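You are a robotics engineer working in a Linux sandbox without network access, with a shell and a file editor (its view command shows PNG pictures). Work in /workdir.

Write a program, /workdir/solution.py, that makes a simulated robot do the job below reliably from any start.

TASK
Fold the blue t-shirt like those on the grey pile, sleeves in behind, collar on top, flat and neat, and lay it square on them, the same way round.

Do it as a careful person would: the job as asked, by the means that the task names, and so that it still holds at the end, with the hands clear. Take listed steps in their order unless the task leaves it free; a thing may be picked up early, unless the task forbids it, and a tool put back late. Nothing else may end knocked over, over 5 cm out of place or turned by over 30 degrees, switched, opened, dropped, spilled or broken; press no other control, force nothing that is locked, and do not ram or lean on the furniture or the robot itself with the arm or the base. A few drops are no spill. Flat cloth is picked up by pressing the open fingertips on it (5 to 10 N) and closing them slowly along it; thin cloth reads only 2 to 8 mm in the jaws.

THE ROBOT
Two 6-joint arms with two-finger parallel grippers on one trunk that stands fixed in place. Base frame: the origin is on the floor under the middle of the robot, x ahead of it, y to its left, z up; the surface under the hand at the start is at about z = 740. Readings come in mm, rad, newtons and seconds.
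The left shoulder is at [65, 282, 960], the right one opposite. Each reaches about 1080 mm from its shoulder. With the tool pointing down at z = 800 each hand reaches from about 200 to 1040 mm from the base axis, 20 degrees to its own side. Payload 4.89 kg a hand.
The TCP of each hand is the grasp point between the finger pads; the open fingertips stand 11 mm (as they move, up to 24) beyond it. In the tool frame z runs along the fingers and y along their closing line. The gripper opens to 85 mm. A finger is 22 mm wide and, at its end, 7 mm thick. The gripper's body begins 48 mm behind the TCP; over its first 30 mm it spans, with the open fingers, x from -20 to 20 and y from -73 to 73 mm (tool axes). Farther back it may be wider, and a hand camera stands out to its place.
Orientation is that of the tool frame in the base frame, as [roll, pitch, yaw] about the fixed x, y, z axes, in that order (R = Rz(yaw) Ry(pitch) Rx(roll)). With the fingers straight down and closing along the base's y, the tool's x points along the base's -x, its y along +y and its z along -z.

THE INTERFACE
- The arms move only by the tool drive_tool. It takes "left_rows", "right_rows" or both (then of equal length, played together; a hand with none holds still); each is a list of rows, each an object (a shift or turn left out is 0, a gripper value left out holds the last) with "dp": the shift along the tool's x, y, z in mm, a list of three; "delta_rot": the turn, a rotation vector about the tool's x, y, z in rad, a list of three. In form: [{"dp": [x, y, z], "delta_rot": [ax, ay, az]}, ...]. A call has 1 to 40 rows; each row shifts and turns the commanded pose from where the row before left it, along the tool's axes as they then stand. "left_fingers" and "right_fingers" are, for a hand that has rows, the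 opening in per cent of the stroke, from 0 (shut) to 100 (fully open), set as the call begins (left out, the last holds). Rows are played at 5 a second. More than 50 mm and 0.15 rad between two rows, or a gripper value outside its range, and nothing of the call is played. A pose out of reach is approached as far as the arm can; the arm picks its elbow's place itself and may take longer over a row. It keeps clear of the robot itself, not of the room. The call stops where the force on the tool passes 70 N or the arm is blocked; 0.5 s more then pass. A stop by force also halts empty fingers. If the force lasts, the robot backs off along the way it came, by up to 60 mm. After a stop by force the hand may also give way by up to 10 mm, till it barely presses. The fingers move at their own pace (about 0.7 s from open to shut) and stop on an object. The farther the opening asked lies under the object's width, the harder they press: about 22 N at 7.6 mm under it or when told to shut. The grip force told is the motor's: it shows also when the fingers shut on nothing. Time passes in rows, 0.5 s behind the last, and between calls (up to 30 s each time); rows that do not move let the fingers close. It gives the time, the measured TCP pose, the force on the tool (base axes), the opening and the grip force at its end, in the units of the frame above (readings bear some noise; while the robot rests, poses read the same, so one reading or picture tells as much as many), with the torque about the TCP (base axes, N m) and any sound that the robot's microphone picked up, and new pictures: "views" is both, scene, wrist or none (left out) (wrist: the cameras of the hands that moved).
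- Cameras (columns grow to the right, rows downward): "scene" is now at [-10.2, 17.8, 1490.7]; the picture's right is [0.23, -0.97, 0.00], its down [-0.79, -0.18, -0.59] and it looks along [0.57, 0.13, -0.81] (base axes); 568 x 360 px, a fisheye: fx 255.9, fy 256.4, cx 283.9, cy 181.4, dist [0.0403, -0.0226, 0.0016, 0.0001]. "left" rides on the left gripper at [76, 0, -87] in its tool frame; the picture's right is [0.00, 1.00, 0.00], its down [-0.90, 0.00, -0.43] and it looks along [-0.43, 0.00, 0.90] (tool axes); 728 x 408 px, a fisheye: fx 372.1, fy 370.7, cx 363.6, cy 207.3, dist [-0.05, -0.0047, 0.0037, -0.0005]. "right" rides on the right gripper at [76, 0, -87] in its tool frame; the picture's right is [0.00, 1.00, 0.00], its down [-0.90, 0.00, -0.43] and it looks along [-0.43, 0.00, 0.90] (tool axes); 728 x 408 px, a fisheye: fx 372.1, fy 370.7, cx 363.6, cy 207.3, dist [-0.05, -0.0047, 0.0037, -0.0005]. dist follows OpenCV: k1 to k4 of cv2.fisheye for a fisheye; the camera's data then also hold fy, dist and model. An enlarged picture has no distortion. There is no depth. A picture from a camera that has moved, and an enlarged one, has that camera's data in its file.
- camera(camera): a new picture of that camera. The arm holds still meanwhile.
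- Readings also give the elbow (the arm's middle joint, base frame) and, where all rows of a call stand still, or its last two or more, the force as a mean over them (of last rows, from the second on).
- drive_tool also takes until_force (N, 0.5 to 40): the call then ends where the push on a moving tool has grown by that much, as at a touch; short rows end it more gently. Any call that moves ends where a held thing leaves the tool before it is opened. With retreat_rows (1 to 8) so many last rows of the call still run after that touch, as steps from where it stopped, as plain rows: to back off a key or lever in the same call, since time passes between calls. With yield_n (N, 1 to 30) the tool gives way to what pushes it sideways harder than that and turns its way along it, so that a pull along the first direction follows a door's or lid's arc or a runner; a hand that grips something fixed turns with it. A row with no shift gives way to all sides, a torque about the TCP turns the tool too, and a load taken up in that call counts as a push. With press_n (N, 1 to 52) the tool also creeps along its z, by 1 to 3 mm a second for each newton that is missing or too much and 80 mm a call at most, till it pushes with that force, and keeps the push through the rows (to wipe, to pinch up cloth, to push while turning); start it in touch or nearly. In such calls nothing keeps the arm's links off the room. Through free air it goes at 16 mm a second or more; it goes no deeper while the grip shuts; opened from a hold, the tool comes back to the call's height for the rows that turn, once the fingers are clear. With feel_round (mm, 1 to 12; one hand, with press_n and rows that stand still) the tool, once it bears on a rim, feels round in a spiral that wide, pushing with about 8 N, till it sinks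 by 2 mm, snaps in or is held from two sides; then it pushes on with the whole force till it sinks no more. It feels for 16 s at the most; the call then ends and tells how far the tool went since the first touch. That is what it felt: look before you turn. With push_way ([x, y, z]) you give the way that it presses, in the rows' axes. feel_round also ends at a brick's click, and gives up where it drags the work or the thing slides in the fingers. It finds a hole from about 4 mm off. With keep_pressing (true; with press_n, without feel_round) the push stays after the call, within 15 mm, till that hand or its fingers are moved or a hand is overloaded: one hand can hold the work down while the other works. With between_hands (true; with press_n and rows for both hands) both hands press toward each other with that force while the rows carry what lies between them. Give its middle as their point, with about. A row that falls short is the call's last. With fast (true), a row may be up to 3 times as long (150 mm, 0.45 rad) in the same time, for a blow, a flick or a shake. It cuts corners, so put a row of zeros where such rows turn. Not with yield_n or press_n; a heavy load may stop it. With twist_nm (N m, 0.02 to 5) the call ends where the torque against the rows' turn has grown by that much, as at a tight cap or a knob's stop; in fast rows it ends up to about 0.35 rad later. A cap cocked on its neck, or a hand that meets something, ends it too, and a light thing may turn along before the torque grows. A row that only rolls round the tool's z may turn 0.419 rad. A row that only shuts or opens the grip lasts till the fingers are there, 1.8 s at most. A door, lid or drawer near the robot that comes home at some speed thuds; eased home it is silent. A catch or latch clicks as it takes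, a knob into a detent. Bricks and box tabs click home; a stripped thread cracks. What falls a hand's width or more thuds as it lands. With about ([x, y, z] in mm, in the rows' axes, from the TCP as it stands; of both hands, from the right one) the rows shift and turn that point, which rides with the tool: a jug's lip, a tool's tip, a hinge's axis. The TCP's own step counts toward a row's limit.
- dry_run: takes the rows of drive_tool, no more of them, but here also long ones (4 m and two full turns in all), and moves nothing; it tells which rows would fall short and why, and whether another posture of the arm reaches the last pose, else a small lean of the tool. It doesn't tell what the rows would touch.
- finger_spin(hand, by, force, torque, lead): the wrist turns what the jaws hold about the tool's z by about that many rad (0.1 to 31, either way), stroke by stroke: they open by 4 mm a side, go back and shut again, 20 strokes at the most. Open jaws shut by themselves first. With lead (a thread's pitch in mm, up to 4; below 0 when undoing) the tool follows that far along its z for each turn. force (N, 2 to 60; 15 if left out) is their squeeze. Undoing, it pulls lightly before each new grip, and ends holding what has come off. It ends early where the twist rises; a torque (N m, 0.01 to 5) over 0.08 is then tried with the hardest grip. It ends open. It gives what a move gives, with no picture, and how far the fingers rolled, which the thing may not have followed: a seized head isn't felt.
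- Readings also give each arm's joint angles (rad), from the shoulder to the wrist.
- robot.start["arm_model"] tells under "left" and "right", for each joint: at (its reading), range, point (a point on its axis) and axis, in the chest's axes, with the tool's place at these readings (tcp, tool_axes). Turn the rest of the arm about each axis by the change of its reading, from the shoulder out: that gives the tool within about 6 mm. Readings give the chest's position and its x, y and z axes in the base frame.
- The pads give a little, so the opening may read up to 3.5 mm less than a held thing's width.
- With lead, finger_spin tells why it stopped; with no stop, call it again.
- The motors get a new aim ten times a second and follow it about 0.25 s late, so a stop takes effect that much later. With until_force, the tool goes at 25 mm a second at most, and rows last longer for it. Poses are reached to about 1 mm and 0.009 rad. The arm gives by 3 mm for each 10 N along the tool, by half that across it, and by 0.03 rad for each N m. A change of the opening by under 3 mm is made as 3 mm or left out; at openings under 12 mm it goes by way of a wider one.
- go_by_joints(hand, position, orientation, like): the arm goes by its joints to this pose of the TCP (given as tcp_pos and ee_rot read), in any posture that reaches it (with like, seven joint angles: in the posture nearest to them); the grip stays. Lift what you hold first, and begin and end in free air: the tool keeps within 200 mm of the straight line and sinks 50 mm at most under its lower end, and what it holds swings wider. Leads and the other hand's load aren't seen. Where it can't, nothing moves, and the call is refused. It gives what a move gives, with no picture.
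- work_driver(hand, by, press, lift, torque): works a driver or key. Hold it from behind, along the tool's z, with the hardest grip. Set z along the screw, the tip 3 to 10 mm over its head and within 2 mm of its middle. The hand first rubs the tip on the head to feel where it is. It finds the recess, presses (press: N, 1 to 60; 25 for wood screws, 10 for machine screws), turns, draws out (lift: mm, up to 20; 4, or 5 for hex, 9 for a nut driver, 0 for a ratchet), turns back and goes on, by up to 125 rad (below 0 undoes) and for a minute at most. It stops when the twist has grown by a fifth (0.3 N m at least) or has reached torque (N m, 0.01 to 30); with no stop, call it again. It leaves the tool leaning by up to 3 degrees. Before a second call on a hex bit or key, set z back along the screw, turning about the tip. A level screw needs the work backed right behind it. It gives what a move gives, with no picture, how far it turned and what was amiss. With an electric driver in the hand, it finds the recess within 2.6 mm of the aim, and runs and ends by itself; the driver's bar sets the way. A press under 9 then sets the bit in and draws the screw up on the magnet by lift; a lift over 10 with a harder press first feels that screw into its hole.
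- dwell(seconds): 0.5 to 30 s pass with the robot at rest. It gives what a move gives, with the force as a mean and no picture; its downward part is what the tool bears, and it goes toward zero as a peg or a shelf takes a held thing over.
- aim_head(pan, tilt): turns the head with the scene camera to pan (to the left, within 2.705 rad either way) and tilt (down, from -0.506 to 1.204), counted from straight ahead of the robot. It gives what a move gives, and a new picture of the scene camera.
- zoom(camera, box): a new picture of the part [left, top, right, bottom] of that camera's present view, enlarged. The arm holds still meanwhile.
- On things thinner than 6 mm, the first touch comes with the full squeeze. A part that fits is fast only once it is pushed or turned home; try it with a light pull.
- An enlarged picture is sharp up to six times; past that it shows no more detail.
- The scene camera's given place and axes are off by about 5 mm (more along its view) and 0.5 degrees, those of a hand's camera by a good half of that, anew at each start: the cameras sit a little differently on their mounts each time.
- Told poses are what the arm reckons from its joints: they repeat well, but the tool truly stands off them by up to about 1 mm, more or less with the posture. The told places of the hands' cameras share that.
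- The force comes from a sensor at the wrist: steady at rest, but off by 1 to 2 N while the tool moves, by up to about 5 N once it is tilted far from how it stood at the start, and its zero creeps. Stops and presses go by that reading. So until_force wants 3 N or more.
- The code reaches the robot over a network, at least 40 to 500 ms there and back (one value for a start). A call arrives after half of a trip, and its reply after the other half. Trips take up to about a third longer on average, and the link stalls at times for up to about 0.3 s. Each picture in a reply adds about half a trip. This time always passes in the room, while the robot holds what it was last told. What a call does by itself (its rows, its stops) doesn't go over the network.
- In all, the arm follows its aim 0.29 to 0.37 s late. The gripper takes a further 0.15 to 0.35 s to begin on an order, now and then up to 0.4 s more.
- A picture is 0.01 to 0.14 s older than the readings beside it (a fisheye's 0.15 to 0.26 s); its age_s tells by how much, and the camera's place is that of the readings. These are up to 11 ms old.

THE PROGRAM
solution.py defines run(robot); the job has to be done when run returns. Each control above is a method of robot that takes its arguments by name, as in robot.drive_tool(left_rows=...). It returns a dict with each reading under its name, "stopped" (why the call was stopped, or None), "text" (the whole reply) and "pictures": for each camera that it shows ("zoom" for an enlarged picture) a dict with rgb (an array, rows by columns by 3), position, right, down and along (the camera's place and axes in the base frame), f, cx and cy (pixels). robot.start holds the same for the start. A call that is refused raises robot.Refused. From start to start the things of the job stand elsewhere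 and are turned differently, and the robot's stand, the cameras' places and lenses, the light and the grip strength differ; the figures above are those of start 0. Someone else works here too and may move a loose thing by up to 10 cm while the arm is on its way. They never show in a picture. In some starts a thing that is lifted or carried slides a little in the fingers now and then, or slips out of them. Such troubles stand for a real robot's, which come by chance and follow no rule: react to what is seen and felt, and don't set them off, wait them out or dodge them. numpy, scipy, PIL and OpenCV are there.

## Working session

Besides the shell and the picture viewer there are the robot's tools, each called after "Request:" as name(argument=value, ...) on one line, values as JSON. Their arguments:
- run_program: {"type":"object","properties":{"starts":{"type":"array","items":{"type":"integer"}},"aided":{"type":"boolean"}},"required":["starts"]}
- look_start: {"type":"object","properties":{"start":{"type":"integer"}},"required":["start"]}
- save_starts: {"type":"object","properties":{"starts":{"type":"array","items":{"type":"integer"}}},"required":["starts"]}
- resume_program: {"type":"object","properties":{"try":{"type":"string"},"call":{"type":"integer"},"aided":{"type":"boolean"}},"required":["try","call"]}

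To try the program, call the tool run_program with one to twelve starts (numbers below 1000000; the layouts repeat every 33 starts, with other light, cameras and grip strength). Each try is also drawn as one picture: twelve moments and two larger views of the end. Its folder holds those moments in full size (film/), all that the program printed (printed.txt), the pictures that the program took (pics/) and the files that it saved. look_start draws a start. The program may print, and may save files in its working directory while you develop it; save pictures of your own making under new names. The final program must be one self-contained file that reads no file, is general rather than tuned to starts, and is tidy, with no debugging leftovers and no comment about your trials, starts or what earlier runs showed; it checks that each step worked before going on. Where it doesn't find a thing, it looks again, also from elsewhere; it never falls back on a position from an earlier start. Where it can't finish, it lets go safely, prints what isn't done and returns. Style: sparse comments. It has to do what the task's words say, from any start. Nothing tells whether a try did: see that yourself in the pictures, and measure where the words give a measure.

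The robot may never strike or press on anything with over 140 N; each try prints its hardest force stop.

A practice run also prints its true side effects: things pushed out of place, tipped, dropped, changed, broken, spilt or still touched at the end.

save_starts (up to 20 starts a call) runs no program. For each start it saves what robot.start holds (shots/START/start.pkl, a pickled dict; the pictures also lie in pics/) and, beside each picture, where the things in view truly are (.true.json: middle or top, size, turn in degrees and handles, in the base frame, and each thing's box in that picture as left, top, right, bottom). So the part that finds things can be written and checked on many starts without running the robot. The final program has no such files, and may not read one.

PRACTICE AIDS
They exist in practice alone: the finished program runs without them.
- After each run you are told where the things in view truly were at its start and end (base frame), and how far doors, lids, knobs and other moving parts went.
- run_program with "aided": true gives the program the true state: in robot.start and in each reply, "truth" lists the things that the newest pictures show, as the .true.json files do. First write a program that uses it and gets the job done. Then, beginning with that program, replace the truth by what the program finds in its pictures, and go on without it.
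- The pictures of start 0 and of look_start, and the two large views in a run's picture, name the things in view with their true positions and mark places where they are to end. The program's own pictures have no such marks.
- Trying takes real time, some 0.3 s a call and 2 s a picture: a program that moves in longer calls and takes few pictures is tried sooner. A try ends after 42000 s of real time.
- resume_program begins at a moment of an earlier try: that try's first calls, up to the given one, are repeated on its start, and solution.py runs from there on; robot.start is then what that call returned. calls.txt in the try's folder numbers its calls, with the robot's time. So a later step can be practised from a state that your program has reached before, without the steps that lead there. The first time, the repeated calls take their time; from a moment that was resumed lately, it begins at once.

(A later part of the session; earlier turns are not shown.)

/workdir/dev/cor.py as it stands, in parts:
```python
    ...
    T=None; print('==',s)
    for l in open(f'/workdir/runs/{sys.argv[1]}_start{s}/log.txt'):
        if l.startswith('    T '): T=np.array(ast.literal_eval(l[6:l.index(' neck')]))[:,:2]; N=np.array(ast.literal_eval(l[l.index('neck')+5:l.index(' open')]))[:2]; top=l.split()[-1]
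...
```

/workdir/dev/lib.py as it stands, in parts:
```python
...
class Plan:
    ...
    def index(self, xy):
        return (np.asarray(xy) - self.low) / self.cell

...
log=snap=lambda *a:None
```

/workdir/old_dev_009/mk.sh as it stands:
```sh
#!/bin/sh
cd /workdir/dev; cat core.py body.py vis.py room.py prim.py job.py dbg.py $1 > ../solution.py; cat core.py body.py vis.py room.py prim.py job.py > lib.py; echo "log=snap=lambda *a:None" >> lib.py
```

```bash
cd /workdir/dev; cat > ch.py <<'E'
"""ch.py run starts: one compact line a start"""
import sys,re
for s in sys.argv[2:]:
    out=[]
    for l in open(f'/workdir/runs/{sys.argv[1]}_start{s}/log.txt'):
        w=l.split()
        if not w: continue
        if w[0]=='SNAP' and w[2]=='fit': k=w[1]
        elif w[0]=='merit': out.append(f'|{k}:{w[1][1:]}/{w[3]}')
        elif w[0]=='span': out.append('D' if int(w[1])>680 else '')
        elif w[0]=='side': out.append('F' if w[3]=='True' else '1' if '212.0' not in l else 'S')
        elif w[0]=='tuck': out.append('2')
        elif w[0]=='carry': out.append(' C')
        elif w[0]=='PROFILE': out.append(' '+l[8:l.index(']')+1].replace('  ',' '))
        elif w[0]=='folded':
            m=re.search(r'size (\d+) (\d+) ext (\d+) (\d+) fill ([\d.]+) notch (\S+) peaks (.*)',l); out.append(f' {m[1]}/{m[3]}x{m[4]} f{m[5][1:4]} n{m[6]} p{" ".join(m[7].split()).replace(".","")}')
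        elif w[0]=='PLACED': out.append(' E'+' '.join(l[13:].split()).replace('.',''))
        elif w[0] in('AGAIN','REDO','OUT','MORE','END'): out.append(' '+' '.join(w)[:48].replace('the ','')+';')
    print(s,''.join(out))
E
python ch.py 025 43 40 55 64 44 50 54 57; grep -B4 -A3 'passed its limit' ../runs/025_start{44,50,40}/log.txt | grep -v '  T ' | cut -c17-210 | grep -v '^$' | head -70
```

```text
43 |2:.3/56|3:.28/97|4:.21/103D|5:.61/214F|6:.53/295S|7:.67/2981|8:.58/2632 252/260x693 f.93 n16 p[ 68 -74] C [265 270 279 289 296] 277/299x380 f.87 n17 p[ 79 -69] C [256 268 285 304 306] 280/307x367 f.86 n14 p[ 84 -49] E[ 5 16 7 -11] ang 03 MORE {'taut3': 10}; [256 268 286 304 306] 281/307x368 f.86 n14 p[ 84 -48] C [262 272 294 312 322] 286/322x367 f.83 n6 p[ 88 -41] E[ 13 24 10 -17] ang -08 MORE {'taut3': 6, 'extra3': 60}; [262 271 294 312 320] 286/323x366 f.83 n7 p[ 86 -43] C [274 278 302 316 330] 294/331x355 f.83 n8 p[ 86 -43] E[ 17 27 1 -16] ang 13 END its size is off;
40 |2:.32/52|3:.33/112|4:.23/88 AGAIN stopped in row 3 (left hand): force on;|5:.24/88D|6:.37/163|7:.42/90D|8:.19/137|9:.33/104D|10:.52/189F|11:.48/2871|12:.65/2562 256/267x685 f.92 n21 p[ 64 -86] C [259 260 266 285 290] 265/291x387 f.86 n21 p[ 74 -77] C AGAIN hands fell short; [264 263 268 285 290] 268/291x384 f.88 n21 p[ 71 -75] C AGAIN hands fell short; [264 263 267 285 290] 267/291x383 f.88 n20 p[ 74 -74] C AGAIN hands fell short; [265 263 268 285 290] 269/291x385 f.88 n21 p[ 72 -75] REDO None; END shirt could not be folded neatly;
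55 |2:.28/58|3:.26/119|4:.24/112D|5:.6/210F|6:.51/2991|7:.7/2782 263/277x701 f.91 n13 p[101 -53] C [268 277 287 294 305] 285/306x379 f.87 n12 p[ 98 -48] C [272 274 287 304 310] 281/312x363 f.87 n2 p[ 99 -32] E[ 6 20 5 -13] ang -02 END its size is off;
64 |2:.31/60|3:.29/102|4:.24/122D|5:.48/191S|6:.51/2871|7:.54/2522 244/271x685 f.87 n21 p[ 79 -69] END Hopeless('pile cannot be brought within ;
44 |2:.3/58|3:.25/128|4:.37/128D|5:.62/217F|6:.49/259S|7:.48/285S AGAIN stopped in row 10 (right hand): force ;|8:.36/108|9:.28/122D|10:.69/235S AGAIN stopped in row 10 (right hand): force ;|11:.22/107|12:.32/99D|13:.38/227|14:.34/111D|15:.56/231F|16:.58/3041|17:.66/2722 253/279x696 f.88 n16 p[ 66 -90] C END shirt could not be folded neatly;
50 |2:.32/53|3:.24/89|4:.24/87D|5:.57/195|6:.54/95 AGAIN stopped in row 4 (left hand): force on;|7:.54/93 AGAIN stopped in row 4 (right hand): force o;|8:.54/92 AGAIN stopped in row 3 (left hand): force on;|9:.54/92 AGAIN stopped in row 4 (right hand): force o;|10:.12/181|11:.3/83|12:.36/116D|13:.57/225S|14:.48/285S|15:.64/3041|16:.67/2552 261/278x676 f.91 n14 p[ 63 -88] C [262 269 294 296 302] 287/308x393 f.86 n12 p[ 52 -97] C END shirt could not be folded neatly;
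54 |2:.29/60|3:.34/119|4:.25/114|5:.36/91|6:.31/169|7:.3/105D|8:.21/124|9:.3/97D|10:.67/248S|11:.47/2891SSS|12:.23/114|13:.26/111D|14:.42/270|15:.24/113D|16:.19/128|17:.24/129|18:.3/106D END shirt could not be folded neatly;
57 |2:.3/52|3:.19/88|4:.24/88D|5:.26/248|6:.32/94D|7:.49/216S|8:.44/259S|9:.64/3021|10:.67/2662 253/266x687 f.92 n12 p[ 52 -99] C [257 270 282 299 298] 281/302x384 f.87 n12 p[ 51 -94] C [266 279 291 300 306] 285/306x370 f.88 n12 p[ 55 -78] E[ 3 18 4 -2] ang 15 END None;
t44/log.txt-   lay -1.0 -7 [390.51 364.98] [ 417.51 -227.35] back 595 lean 0.9 1.2 0.9 1.2 0.0 0.0 0.0 0.0
t44/log.txt-#67 drive_tool {'left_rows': 10, 'right_rows': 10, 'fast': True} real 101/3932 clock 167.8
t44/log.txt-    left [952.9, 366.7, 1329.5] F [-2.5, -0.7, -2.4] w 3.5 g 3.2
t44/log.txt-    right [974.8, -182.6, 1319.7] F [-13.6, -2.6, 3.1] w 4.1 g 5.6
t44/log.txt:    ! stopped in row 10 (right hand): the force on the tool passed its limit at 168 N (the readings are from after the stop); the commanded pose is now the measured one
t44/log.txt:AGAIN stopped in row 10 (right hand): the force on the tool passed its limit at 168 N (the readings are from after the stop); the commanded pose is now the measured one
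t44/log.txt-#68 drive_tool {'right_rows': 10, 'right_fingers': 50, 'fast': True} real 120/4052 clock 172.3
t44/log.txt-    right [383.8, -572.0, 1330.4] F [-0.4, 0.1, -0.4] w 42.9 g 0.0
t44/log.txt-   lay -1.0 -7 [390.51 365.56] [ 417.51 -227.94] back 595 lean 0.9 1.2 0.9 1.2 0.0 0.0 0.0 0.0
t44/log.txt-#97 drive_tool {'left_rows': 10, 'right_rows': 10, 'fast': True} real 128/5833 clock 252.1
t44/log.txt-    left [963.2, 360.3, 1331.8] F [-3.0, -0.8, -2.9] w 4.3 g 26.9
t44/log.txt-    right [974.9, -166.3, 1325.3] F [-4.9, -1.4, 1.4] w 3.5 g 26.3
t44/log.txt:    ! stopped in row 10 (right hand): the force on the tool passed its limit at 136 N (the readings are from after the stop); the commanded pose is now the measured one
t44/log.txt:AGAIN stopped in row 10 (right hand): the force on the tool passed its limit at 136 N (the readings are from after the stop); the commanded pose is now the measured one
t44/log.txt-#98 drive_tool {'right_rows': 10, 'right_fingers': 50, 'fast': True} real 150/5983 clock 256.8
t44/log.txt-    right [380.9, -570.8, 1325.0] F [0.3, -0.1, -0.5] w 42.4 g 0.0
t50/log.txt-#53 drive_tool {'left_rows': 4, 'right_rows': 4, 'press_n': 9.0, 'left_fingers': 0, 'right_fingers': 0} real 55/2590 clock 124.1
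t50/log.txt-    left [364.1, 367.8, 766.7] F [0.3, -1.8, 7.4] w 3.5 g 22.4
t50/log.txt-    right [359.8, -316.7, 764.9] F [-0.6, 0.1, 1.4] w 3.5 g 22.7
t50/log.txt:    ! stopped in row 4 (left hand): the force on the tool passed its limit at 92 N (the readings are from after the stop); the commanded pose is now the measured one
t50/log.txt:AGAIN stopped in row 4 (left hand): the force on the tool passed its limit at 92 N (the readings are from after the stop); the commanded pose is now the measured one
t50/log.txt-#54 drive_tool {'left_rows': 10, 'right_rows': 10, 'views': 'scene', 'right_fingers': 70.59, 'left_fingers': 70.59, 'fast': True} real 99/2689 clock 128.0
t50/log.txt-    left [420.8, 378.7, 1271.2] F [-0.3, -0.1, -0.9] w 60.3 g 0.0
t50/log.txt-    right [378.7, -330.0, 1268.6] F [0.0, -0.1, -0.4] w 60.3 g 0.2
t50/log.txt-#60 drive_tool {'left_rows': 4, 'right_rows': 4, 'press_n': 9.0, 'left_fingers': 0, 'right_fingers': 0} real 43/2805 clock 139.5
t50/log.txt-    left [358.5, 364.0, 766.0] F [0.8, -0.8, -1.8] w 9.3 g 3.2
t50/log.txt-    right [361.4, -309.3, 764.5] F [0.5, 0.0, 2.0] w 4.1 g 22.5
t50/log.txt:    ! stopped in row 4 (right hand): the force on the tool passed its limit at 116 N (the readings are from after the stop); the commanded pose is now the measured one
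t50/log.txt:AGAIN stopped in row 4 (right hand): the force on the tool passed its limit at 116 N (the readings are from after the stop); the commanded pose is now the measured one
t50/log.txt-#61 drive_tool {'left_rows': 10, 'right_rows': 10, 'views': 'scene', 'right_fingers': 70.59, 'left_fingers': 70.59, 'fast': True} real 116/2921 clock 143.4
t50/log.txt-    left [418.5, 379.2, 1270.7] F [-0.3, 0.0, 0.1] w 60.9 g 0.0
t50/log.txt-    right [379.9, -330.1, 1268.9] F [-0.4, -0.2, -0.2] w 60.0 g 0.0
t50/log.txt-#67 drive_tool {'left_rows': 4, 'right_rows': 4, 'press_n': 9.0, 'left_fingers': 0, 'right_fingers': 0} real 36/2966 clock 153.5
t50/log.txt-    left [359.8, 363.4, 766.0] F [2.2, -0.2, 1.7] w 4.1 g 22.8
t50/log.txt-    right [359.6, -307.9, 764.4] F [-0.5, -0.1, 1.2] w 4.1 g 22.8
t50/log.txt:    ! stopped in row 3 (left hand): the force on the tool passed its limit at 113 N (the readings are from after the stop); the commanded pose is now the measured one
t50/log.txt:AGAIN stopped in row 3 (left hand): the force on the tool passed its limit at 113 N (the readings are from after the stop); the commanded pose is now the measured one
t50/log.txt-#68 drive_tool {'left_rows': 10, 'right_rows': 10, 'views': 'scene', 'right_fingers': 70.59, 'left_fingers': 70.59, 'fast': True} real 87/3053 clock 157.2
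t50/log.txt-    left [419.1, 379.6, 1269.7] F [-0.2, 0.3, -0.4] w 60.3 g 0.1
t50/log.txt-    right [379.4, -329.7, 1270.4] F [-0.6, -0.6, -0.4] w 60.0 g 0.0
t50/log.txt-#74 drive_tool {'left_rows': 4, 'right_rows': 4, 'press_n': 9.0, 'left_fingers': 0, 'right_fingers': 0} real 57/3134 clock 168.5
t50/log.txt-    left [358.2, 361.9, 766.7] F [-0.4, -2.1, 1.6] w 4.1 g 22.7
t50/log.txt-    right [357.0, -304.9, 764.2] F [1.0, 0.0, 1.1] w 4.3 g 22.9
t50/log.txt:    ! stopped in row 4 (right hand): the force on the tool passed its limit at 104 N (the readings are from after the stop); the commanded pose is now the measured one
t50/log.txt:AGAIN stopped in row 4 (right hand): the force on the tool passed its limit at 104 N (the readings are from after the stop); the commanded pose is now the measured one
t50/log.txt-#75 drive_tool {'left_rows': 10, 'right_rows': 10, 'views': 'scene', 'right_fingers': 70.59, 'left_fingers': 70.59, 'fast': True} real 52/3186 clock 169.8
t50/log.txt-    left [357.9, 361.9, 765.8] F [-2.5, -0.7, 5.4] w 9.6 g 0.0
t50/log.txt-    right [356.7, -305.0, 764.4] F [-0.6, -0.2, 0.3] w 22.9 g 0.0
t50/log.txt:    ! stopped in row 1 (left hand): the force on the tool passed its limit at 70 N (the readings are from after the stop); the commanded pose is now the measured one
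t50/log.txt-#76 drive_tool {'right_rows': 5, 'fast': True} real 68/3254 clock 171.8
t50/log.txt-    right [380.4, -330.2, 1268.8] F [0.1, 0.0, 0.6] w 59.7 g 0.0
t40/log.txt-#30 drive_tool {'left_rows': 4, 'right_rows': 4, 'press_n': 9.0, 'left_fingers': 0, 'right_fingers': 0} real 288/1738 clock 74.0
t40/log.txt-    left [344.3, 415.5, 766.7] F [-0.1, -0.4, 1.5] w 4.0 g 7.0
t40/log.txt-    right [392.7, -254.1, 768.4] F [-1.0, -0.3, 4.4] w 7.2 g 15.6
t40/log.txt:    ! stopped in row 3 (left hand): the force on the tool passed its limit at 70 N (the readings are from after the stop); the commanded pose is now the measured one
t40/log.txt:AGAIN stopped in row 3 (left hand): the force on the tool passed its limit at 70 N (the readings are from after the stop); the commanded pose is now the measured one
t40/log.txt-#31 drive_tool {'left_rows': 10, 'right_rows': 10, 'views': 'scene', 'right_fingers': 70.59, 'left_fingers': 70.59, 'fast': True} real 70/1808 clock 76.8
t40/log.txt-    left [419.6, 378.6, 1269.2] F [-0.1, -0.2, 0.3] w 60.4 g 0.0
t40/log.txt-    right [378.9, -330.9, 1268.8] F [-0.1, 0.0, 0.0] w 60.4 g 0.0
```

```bash
cd /workdir && ls && wc -l dev/*.py && cat dev/mk.sh && cat dev/xbase.py dev/x1.py
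```

```text
dev
old_dev_009
old_dev_023
pics
runs
shots
solution.py
start0
    14 dev/big.py
   107 dev/body.py
    19 dev/ch.py
    42 dev/chain.py
    12 dev/col.py
    10 dev/cor.py
   123 dev/core.py
    44 dev/dbg.py
    10 dev/dry.py
     8 dev/e.py
    23 dev/e2.py
    64 dev/e3.py
    11 dev/e4.py
    25 dev/e5.py
    18 dev/e6.py
    17 dev/e7.py
    14 dev/e8.py
     4 dev/ed.py
   119 dev/fake.py
   119 dev/fake2.py
    19 dev/fview.py
    11 dev/grip.py
    11 dev/hang.py
    23 dev/held.py
   462 dev/job.py
  1474 dev/lib.py
    10 dev/map.py
    13 dev/mont.py
    13 dev/pick.py
   164 dev/pile.py
    16 dev/piles.py
     8 dev/pin.py
    13 dev/plans.py
   195 dev/prim.py
    29 dev/refake.py
    10 dev/res.py
    96 dev/room.py
    15 dev/seq.py
    18 dev/sides.py
    11 dev/t30.py
    11 dev/tint.py
    18 dev/tools.py
     8 dev/tops.py
   326 dev/vis.py
    26 dev/why.py
    28 dev/why2.py
    28 dev/x1.py
    58 dev/x2.py
    18 dev/x3.py
    28 dev/xbase.py
  3963 total
#!/bin/sh
cd /workdir/dev; cat core.py body.py vis.py room.py prim.py pile.py job.py dbg.py xbase.py $1 > ../solution.py; cat core.py body.py vis.py room.py prim.py pile.py job.py > lib.py; echo "log=snap=lambda *a:None" >> lib.py


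V = dict(press=9.0, once=True, stretch=4.0, hem=18, lead=15, taut=3, down=250, end=6, take=23, take1=0, rise=225, open=42.0, steps=18, gap=870,
         length=374, r1=0.52, r2=0.48, taut3=6, extra3=30, again=(), open2=75.0, taut2=6, extra=30, down2=200, peel=(250, 150, 50, -100), tab=28, open3=60.0, thin=4.8)
_N = [0]


def snap(job, name, pattern=None):
    plan = job.shirt.plan; im = plan.rgb.copy(); im[~plan.seen] //= 3
    if pattern is not None:
        for p, g in zip(pattern.at(*pattern.MODEL.T), pattern.gaps):
            cv2.circle(im, tuple(plan.index(p)[::-1].round().astype(int).tolist()), 1, (0, 255, 0) if g < 12 else (255, 0, 0), -1)
    else:
        _N[0] += 1
        _pickle.dump(dict(zoom=job.room.zoom, scene=job.room.scene, truth=job.robot.truth, error=job.room.error, call=job.robot.n), open(f'v{_N[0]:02d}.pkl', 'wb'))
    log('SNAP', _N[0], name, 'error', job.room.error)
    cv2.imwrite(f'v{_N[0]:02d}.png', im[::-1, ::-1, ::-1])



def top(job, packet):
    plan = packet.shape.plan; im = plan.rgb.copy(); im[~plan.seen] //= 3
    pile = job.room.pile
    a, b = packet.own(packet.shape.points); b = b + packet.length / 2
    prof = np.array([[np.max(s * a[np.abs(b - d) < 12], initial=0) for d in (40, 110, 180, 250, 305)] for s in (1, -1)])
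    log('PROFILE', prof.sum(0).round().astype(int), 'L', prof[0].round().astype(int), 'R', prof[1].round().astype(int))
    cv2.polylines(im, [plan.index(pile.at(np.array([143, -143, -143, 143]), np.array([186, 186, -186, -186])))[:, ::-1].round().astype(np.int32)], True, (255, 0, 0))
    _N[0] += 1; cv2.imwrite(f'v{_N[0]:02d}.png', im[::-1, ::-1, ::-1]); cv2.imwrite('top.png', im[::-1, ::-1, ::-1]); log('SNAP', _N[0], 'top at call', job.robot.n)


def run(robot):
    robot = Spy(robot); s = layout_of(robot.start)
    V.update(VARIANTS.get(s, {})); log('V', V)
    job = Job(robot)
    try:
        job.begin(); left = job.work()
        log('FIRST', left)
        for more in V['again'] if job.on_pile() and job.shirt.area < 125e3 else ():
            V.update(more); log('MORE', more)
            packet, _ = job.packet(PILE_TOP + 8)
            job.stack(packet, True)
            packet, left = job.packet(PILE_TOP + 8)
            job.off_pile(packet); job.overlay = packet.centre - job.room.pile.centre
    except (Again, Hopeless) as e:
        left = repr(e)
    log('END', left); print('END', left, 'snaps', _N[0])
    if job.home:
        laden = job.on_pile()
        ok = job.slide(job.home.centre, laden); log('HOME', ok, job.room.pile.centre - job.home.centre)
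    job.park()


A = dict(r1=.52, r2=.48, again=[dict(r2=.44), dict(r2=.48)])
B = dict(r1=.48, r2=.44, again=[dict(r2=.48), dict(r2=.52)])
C = dict(r1=.52, extra=110, r2=.48, taut3=2, again=[dict(taut3=10), dict(taut3=6, extra3=60)])
VARIANTS = {3: A, 10: A, 19: A, 27: A, 7: B, 15: B, 22: B, 31: B, 11: C, 17: C, 21: C, 24: C}
```

```bash
cd /workdir && cat dev/core.py dev/body.py
```

```text
from collections import namedtuple
from itertools import islice, product

import cv2
import numpy as np
from scipy import ndimage, spatial
from scipy.spatial.transform import Rotation

HANDS = ("left", "right")
SIDE = {"left": 1.0, "right": -1.0}
UP = np.array([0.0, 0.0, 1.0])
TABLE, PILE_TOP, TUB_TOP = 740.0, 779.0, 815.0
WIDTH, FOLDED = 286.0, 372.0
# The sides open a little whenever the shirt hangs, so they are folded narrower than the pile.
STRIP = 254.0


def unit(v):
    v = np.asarray(v, float)
    return v / max(np.linalg.norm(v), 1e-9)


def heading(v):
    return float(np.arctan2(v[1], v[0]))


def way(angle):
    return np.array([np.cos(angle), np.sin(angle)])


def across(v):
    return np.array([-v[1], v[0]])


def spun(points, angle):
    return np.asarray(points) @ np.array([way(angle), across(way(angle))])


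def wrap(angle):
    return (angle + np.pi) % (2 * np.pi) - np.pi


def at(xy, z):
    return np.array([xy[0], xy[1], z], float)


def turn_between(a, b):
    return Rotation.from_matrix(a.T @ b).as_rotvec()


def other(hand):
    return "right" if hand == "left" else "left"


def dot(a, b):
    return np.sum(a * b, axis=-1)


def frame(v):
    """The tool's axes in one pose or many: fingers down, closing across the yaw, then leant along the lean vector."""
    lean = Rotation.from_rotvec(v[..., [5, 4, 3]] * [1, -1, 0])
    return (lean * Rotation.from_rotvec(v[..., 3:4] * UP)).as_matrix() * [-1, 1, -1]


class Arm:
    """Closed-form kinematics of one arm, elbow up."""

    UPPER, FORE, OFFSET, WRIST, HAND = 425.0, 392.2, 134.0, 100.0, 242.0

    def __init__(self, hand, start):
        model = start["arm_model"][hand]
        self.side = SIDE[hand]
        self.base = np.array(model["point"][0]) + np.array(start["chest position"])
        self.range = np.array(model["range"])[[0, 1, 3, 4, 5, 6]] + [0.08, -0.08]
        # Folded any tighter, the arm meets its own base.
        self.range[1, 0], self.range[2, 1] = -0.75, 2.68

    def bearing(self, p):
        x, y = (np.asarray(p)[..., :2] - self.base[:2]).T
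        return np.arctan2(y, x) + self.side * np.arcsin(np.minimum(1.0, self.OFFSET / np.hypot(x, y)))

    def solve(self, p, R):
        """Joint angles and the stretch that is left (mm, below 0 out of reach)."""
        x, z = R[..., 0], R[..., 2]
        wrist = p - self.HAND * z
        psi = self.bearing(wrist)
        e = np.stack([np.cos(psi), np.sin(psi), 0 * psi], -1)
        n = e[..., [1, 0, 2]] * [-1, 1, 0]
        a = np.cross(z, n)
        a /= np.linalg.norm(a, axis=-1, keepdims=True) + 1e-9
        v = wrist - self.WRIST * a - self.base
        r, h = dot(v, e), v[..., 2]
        span = np.hypot(r, h)
        elbow = np.arccos(np.clip((span**2 - self.UPPER**2 - self.FORE**2) / (2 * self.UPPER * self.FORE), -1, 1))
        shoulder = np.arctan2(r, h) - np.arctan2(self.FORE * np.sin(elbow), self.UPPER + self.FORE * np.cos(elbow))
        pitch = shoulder + elbow - np.arctan2(-a[..., 2], dot(a, e))
        swing = np.arccos(np.clip(-self.side * dot(z, n), -1, 1))
        roll = self.side * np.arctan2(dot(np.cross(a, x), z), -dot(a, x))
        return np.stack([-self.side * psi, shoulder, elbow, pitch, swing, roll], -1), self.UPPER + self.FORE - span

    def reaches(self, p, R, spare=12.0):
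        q, stretch = self.solve(p, R)
        inside = np.all((q > self.range[:, 0]) & (q < self.range[:, 1]), axis=-1)
        return inside & (stretch > spare) & (np.abs(np.sin(q[..., 4])) > 0.25)

    def balls(self, p, R):
        """Centres and radii of balls that cover the arm from the upper arm to the gripper's body."""
        q, _ = self.solve(p, R)
        psi = -self.side * q[0]
        e, inward = at(way(psi), 0), -self.side * at(way(psi + np.pi / 2), 0)
        elbow = self.base + self.UPPER * (np.sin(q[1]) * e + np.cos(q[1]) * UP)
        wrist = p - self.HAND * R[:, 2]
        a = unit(np.cross(R[:, 2], -self.side * inward))
        knuckle = wrist - self.WRIST * a
        fore = knuckle - self.OFFSET * inward
        links = [(self.base, self.base + 160 * inward, 70), (self.base + 138 * inward, elbow + 138 * inward, 48),
                 (elbow - 10 * inward, elbow + 160 * inward, 66),
                 (elbow, fore, 44), (fore - 20 * inward, knuckle, 46), (knuckle - 25 * a, wrist, 46),
                 (wrist - 25 * R[:, 2], p - 125 * R[:, 2], 46), (p + R @ [0, -15, -105], p + R @ [0, 15, -105], 42),
                 (p + R @ [0, -52, -66], p + R @ [0, 52, -66], 22),
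                 (p + R @ [76, -8, -105], p + R @ [76, 8, -105], 32), (p + R @ [0, -36, -36], p + R @ [0, 36, -36], 19)]
        steps = [np.linspace(a, b, 2 + int(np.linalg.norm(b - a) / 45)) for a, b, _ in links]
        return np.vstack(steps), np.concatenate([np.full(len(s), link[2]) for s, link in zip(steps, links)])


def pose(p, yaw, lean=(0.0, 0.0)):
    """A hand's pose as x, y, z, yaw and the lean vector, which blend linearly along a path."""
    lean = np.asarray(lean, float)
    return np.concatenate([np.broadcast_to([*p, yaw], (*lean.shape[:-1], 4)), lean], -1)


def tip_length(opening):
    """How far the fingertips stand beyond the TCP."""
    return 57.0 * np.cos(np.arcsin(opening / 114.0 - 0.1045)) - 32.7


def tipped(tip, yaw, lean=(0.0, 0.0), opening=5.0):
    """The pose that has the fingertips at tip."""
    v = pose(tip, yaw, lean)
    v[..., :3] -= tip_length(opening) * frame(v)[..., 2]
    return v


def raised(poses, by):
    return {h: v + [0, 0, by, 0, 0, 0] for h, v in poses.items()}


def between(a, b):
    """The gap between two arms' balls; the robot keeps a wider berth round its upper arms."""
    first, second = (radii + 40 * (radii > 47) for radii in (a[1], b[1]))
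    return float(np.min(spatial.distance.cdist(a[0], b[0]) - first[:, None] - second))


class Body:
    def __init__(self, robot):
        self.robot = robot
        self.state = robot.start
        self.arms = {h: Arm(h, robot.start) for h in HANDS}
        self.now = {h: self.measured(h, 0.0) for h in HANDS}

    def read(self, hand, name):
        return np.array(self.state[f"{hand}_{name}"], float)

    def measured(self, hand, near_yaw):
        R = Rotation.from_euler("xyz", self.read(hand, "ee_rot")).as_matrix()
        lean = np.arccos(np.clip(-R[2, 2], -1, 1)) * unit(R[:2, 2])
        yaw = turn_between(R, frame(pose(np.zeros(3), 0.0, lean)))[2]
        return pose(self.read(hand, "tcp_pos"), near_yaw + wrap(yaw - near_yaw), lean)

    def reaches(self, hand, v, spare=12.0):
        return self.arms[hand].reaches(v[..., :3], frame(v), spare)

    def balls(self, hand, v):
        return self.arms[hand].balls(v[:3], frame(v))

    def gap(self, poses):
        return between(*(self.balls(h, poses[h]) for h in HANDS))

    def tip(self, hand):
        return self.now[hand][:3] + tip_length(5.0) * frame(self.now[hand])[:, 2]

    def rows(self, hand, path):
        p = self.read(hand, "tcp_pos")
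        R = Rotation.from_euler("xyz", self.read(hand, "ee_rot")).as_matrix()
        rows = []
        for v in path:
            R1 = frame(v)
            rows.append({"dp": (R.T @ (v[:3] - p)).tolist(), "delta_rot": turn_between(R, R1).tolist()})
            p, R = v[:3], R1
        return rows

    def play(self, paths, **options):
        """Runs one pose a row; returns whether the hands got to the last."""
        count = len(next(iter(paths.values())))
        for first in range(0, count, 40):
            rows = {h + "_rows": self.rows(h, path[first:first + 40]) for h, path in paths.items()}
            fast = any(np.linalg.norm(r["dp"]) > 49 or np.linalg.norm(r["delta_rot"]) > 0.148
                       for each in rows.values() for r in each)
            extra = dict(options, fast=True) if fast else dict(options)
            if first + 40 < count:
                extra.pop("views", None)
            self.state = self.robot.drive_tool(**rows, **extra)
            short = False
            for h, path in paths.items():
                aim = path[min(first + 40, count) - 1]
                seen = self.measured(h, min(path, key=lambda v: np.linalg.norm(v[:3] - self.read(h, "tcp_pos")))[3])
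                off = np.linalg.norm(seen[:3] - aim[:3])
                self.now[h] = aim.copy() if off < 3 else seen
                short |= off > 14 and "press_n" not in options
            if self.state["stopped"] or short:
                return False
        return True

    def paths(self, legs, start=None):
        """Each leg maps hands to poses and may set its own speed (mm/s) or number of rows."""
        hands = [h for h in HANDS if any(h in leg for leg in legs)]
        last = {h: (start or self.now)[h] for h in hands}
        paths = {h: [] for h in hands}
        for leg in legs:
            step = leg.get("speed", 600) / 5
            goal = {h: np.asarray(leg.get(h, last[h]), float) for h in hands}
            count = leg.get("rows", 1)
            for h in hands:
                d = goal[h] - last[h]
                swing = (abs(d[3]) + np.hypot(d[4], d[5])) / np.clip(step / 300, 0.13, 0.4)
                count = max(count, int(np.ceil(max(np.linalg.norm(d[:3]) / step, swing))))
            for h in hands:
                paths[h] += [last[h] + (goal[h] - last[h]) * (i + 1) / count for i in range(count)]
            last = goal
        return paths
```

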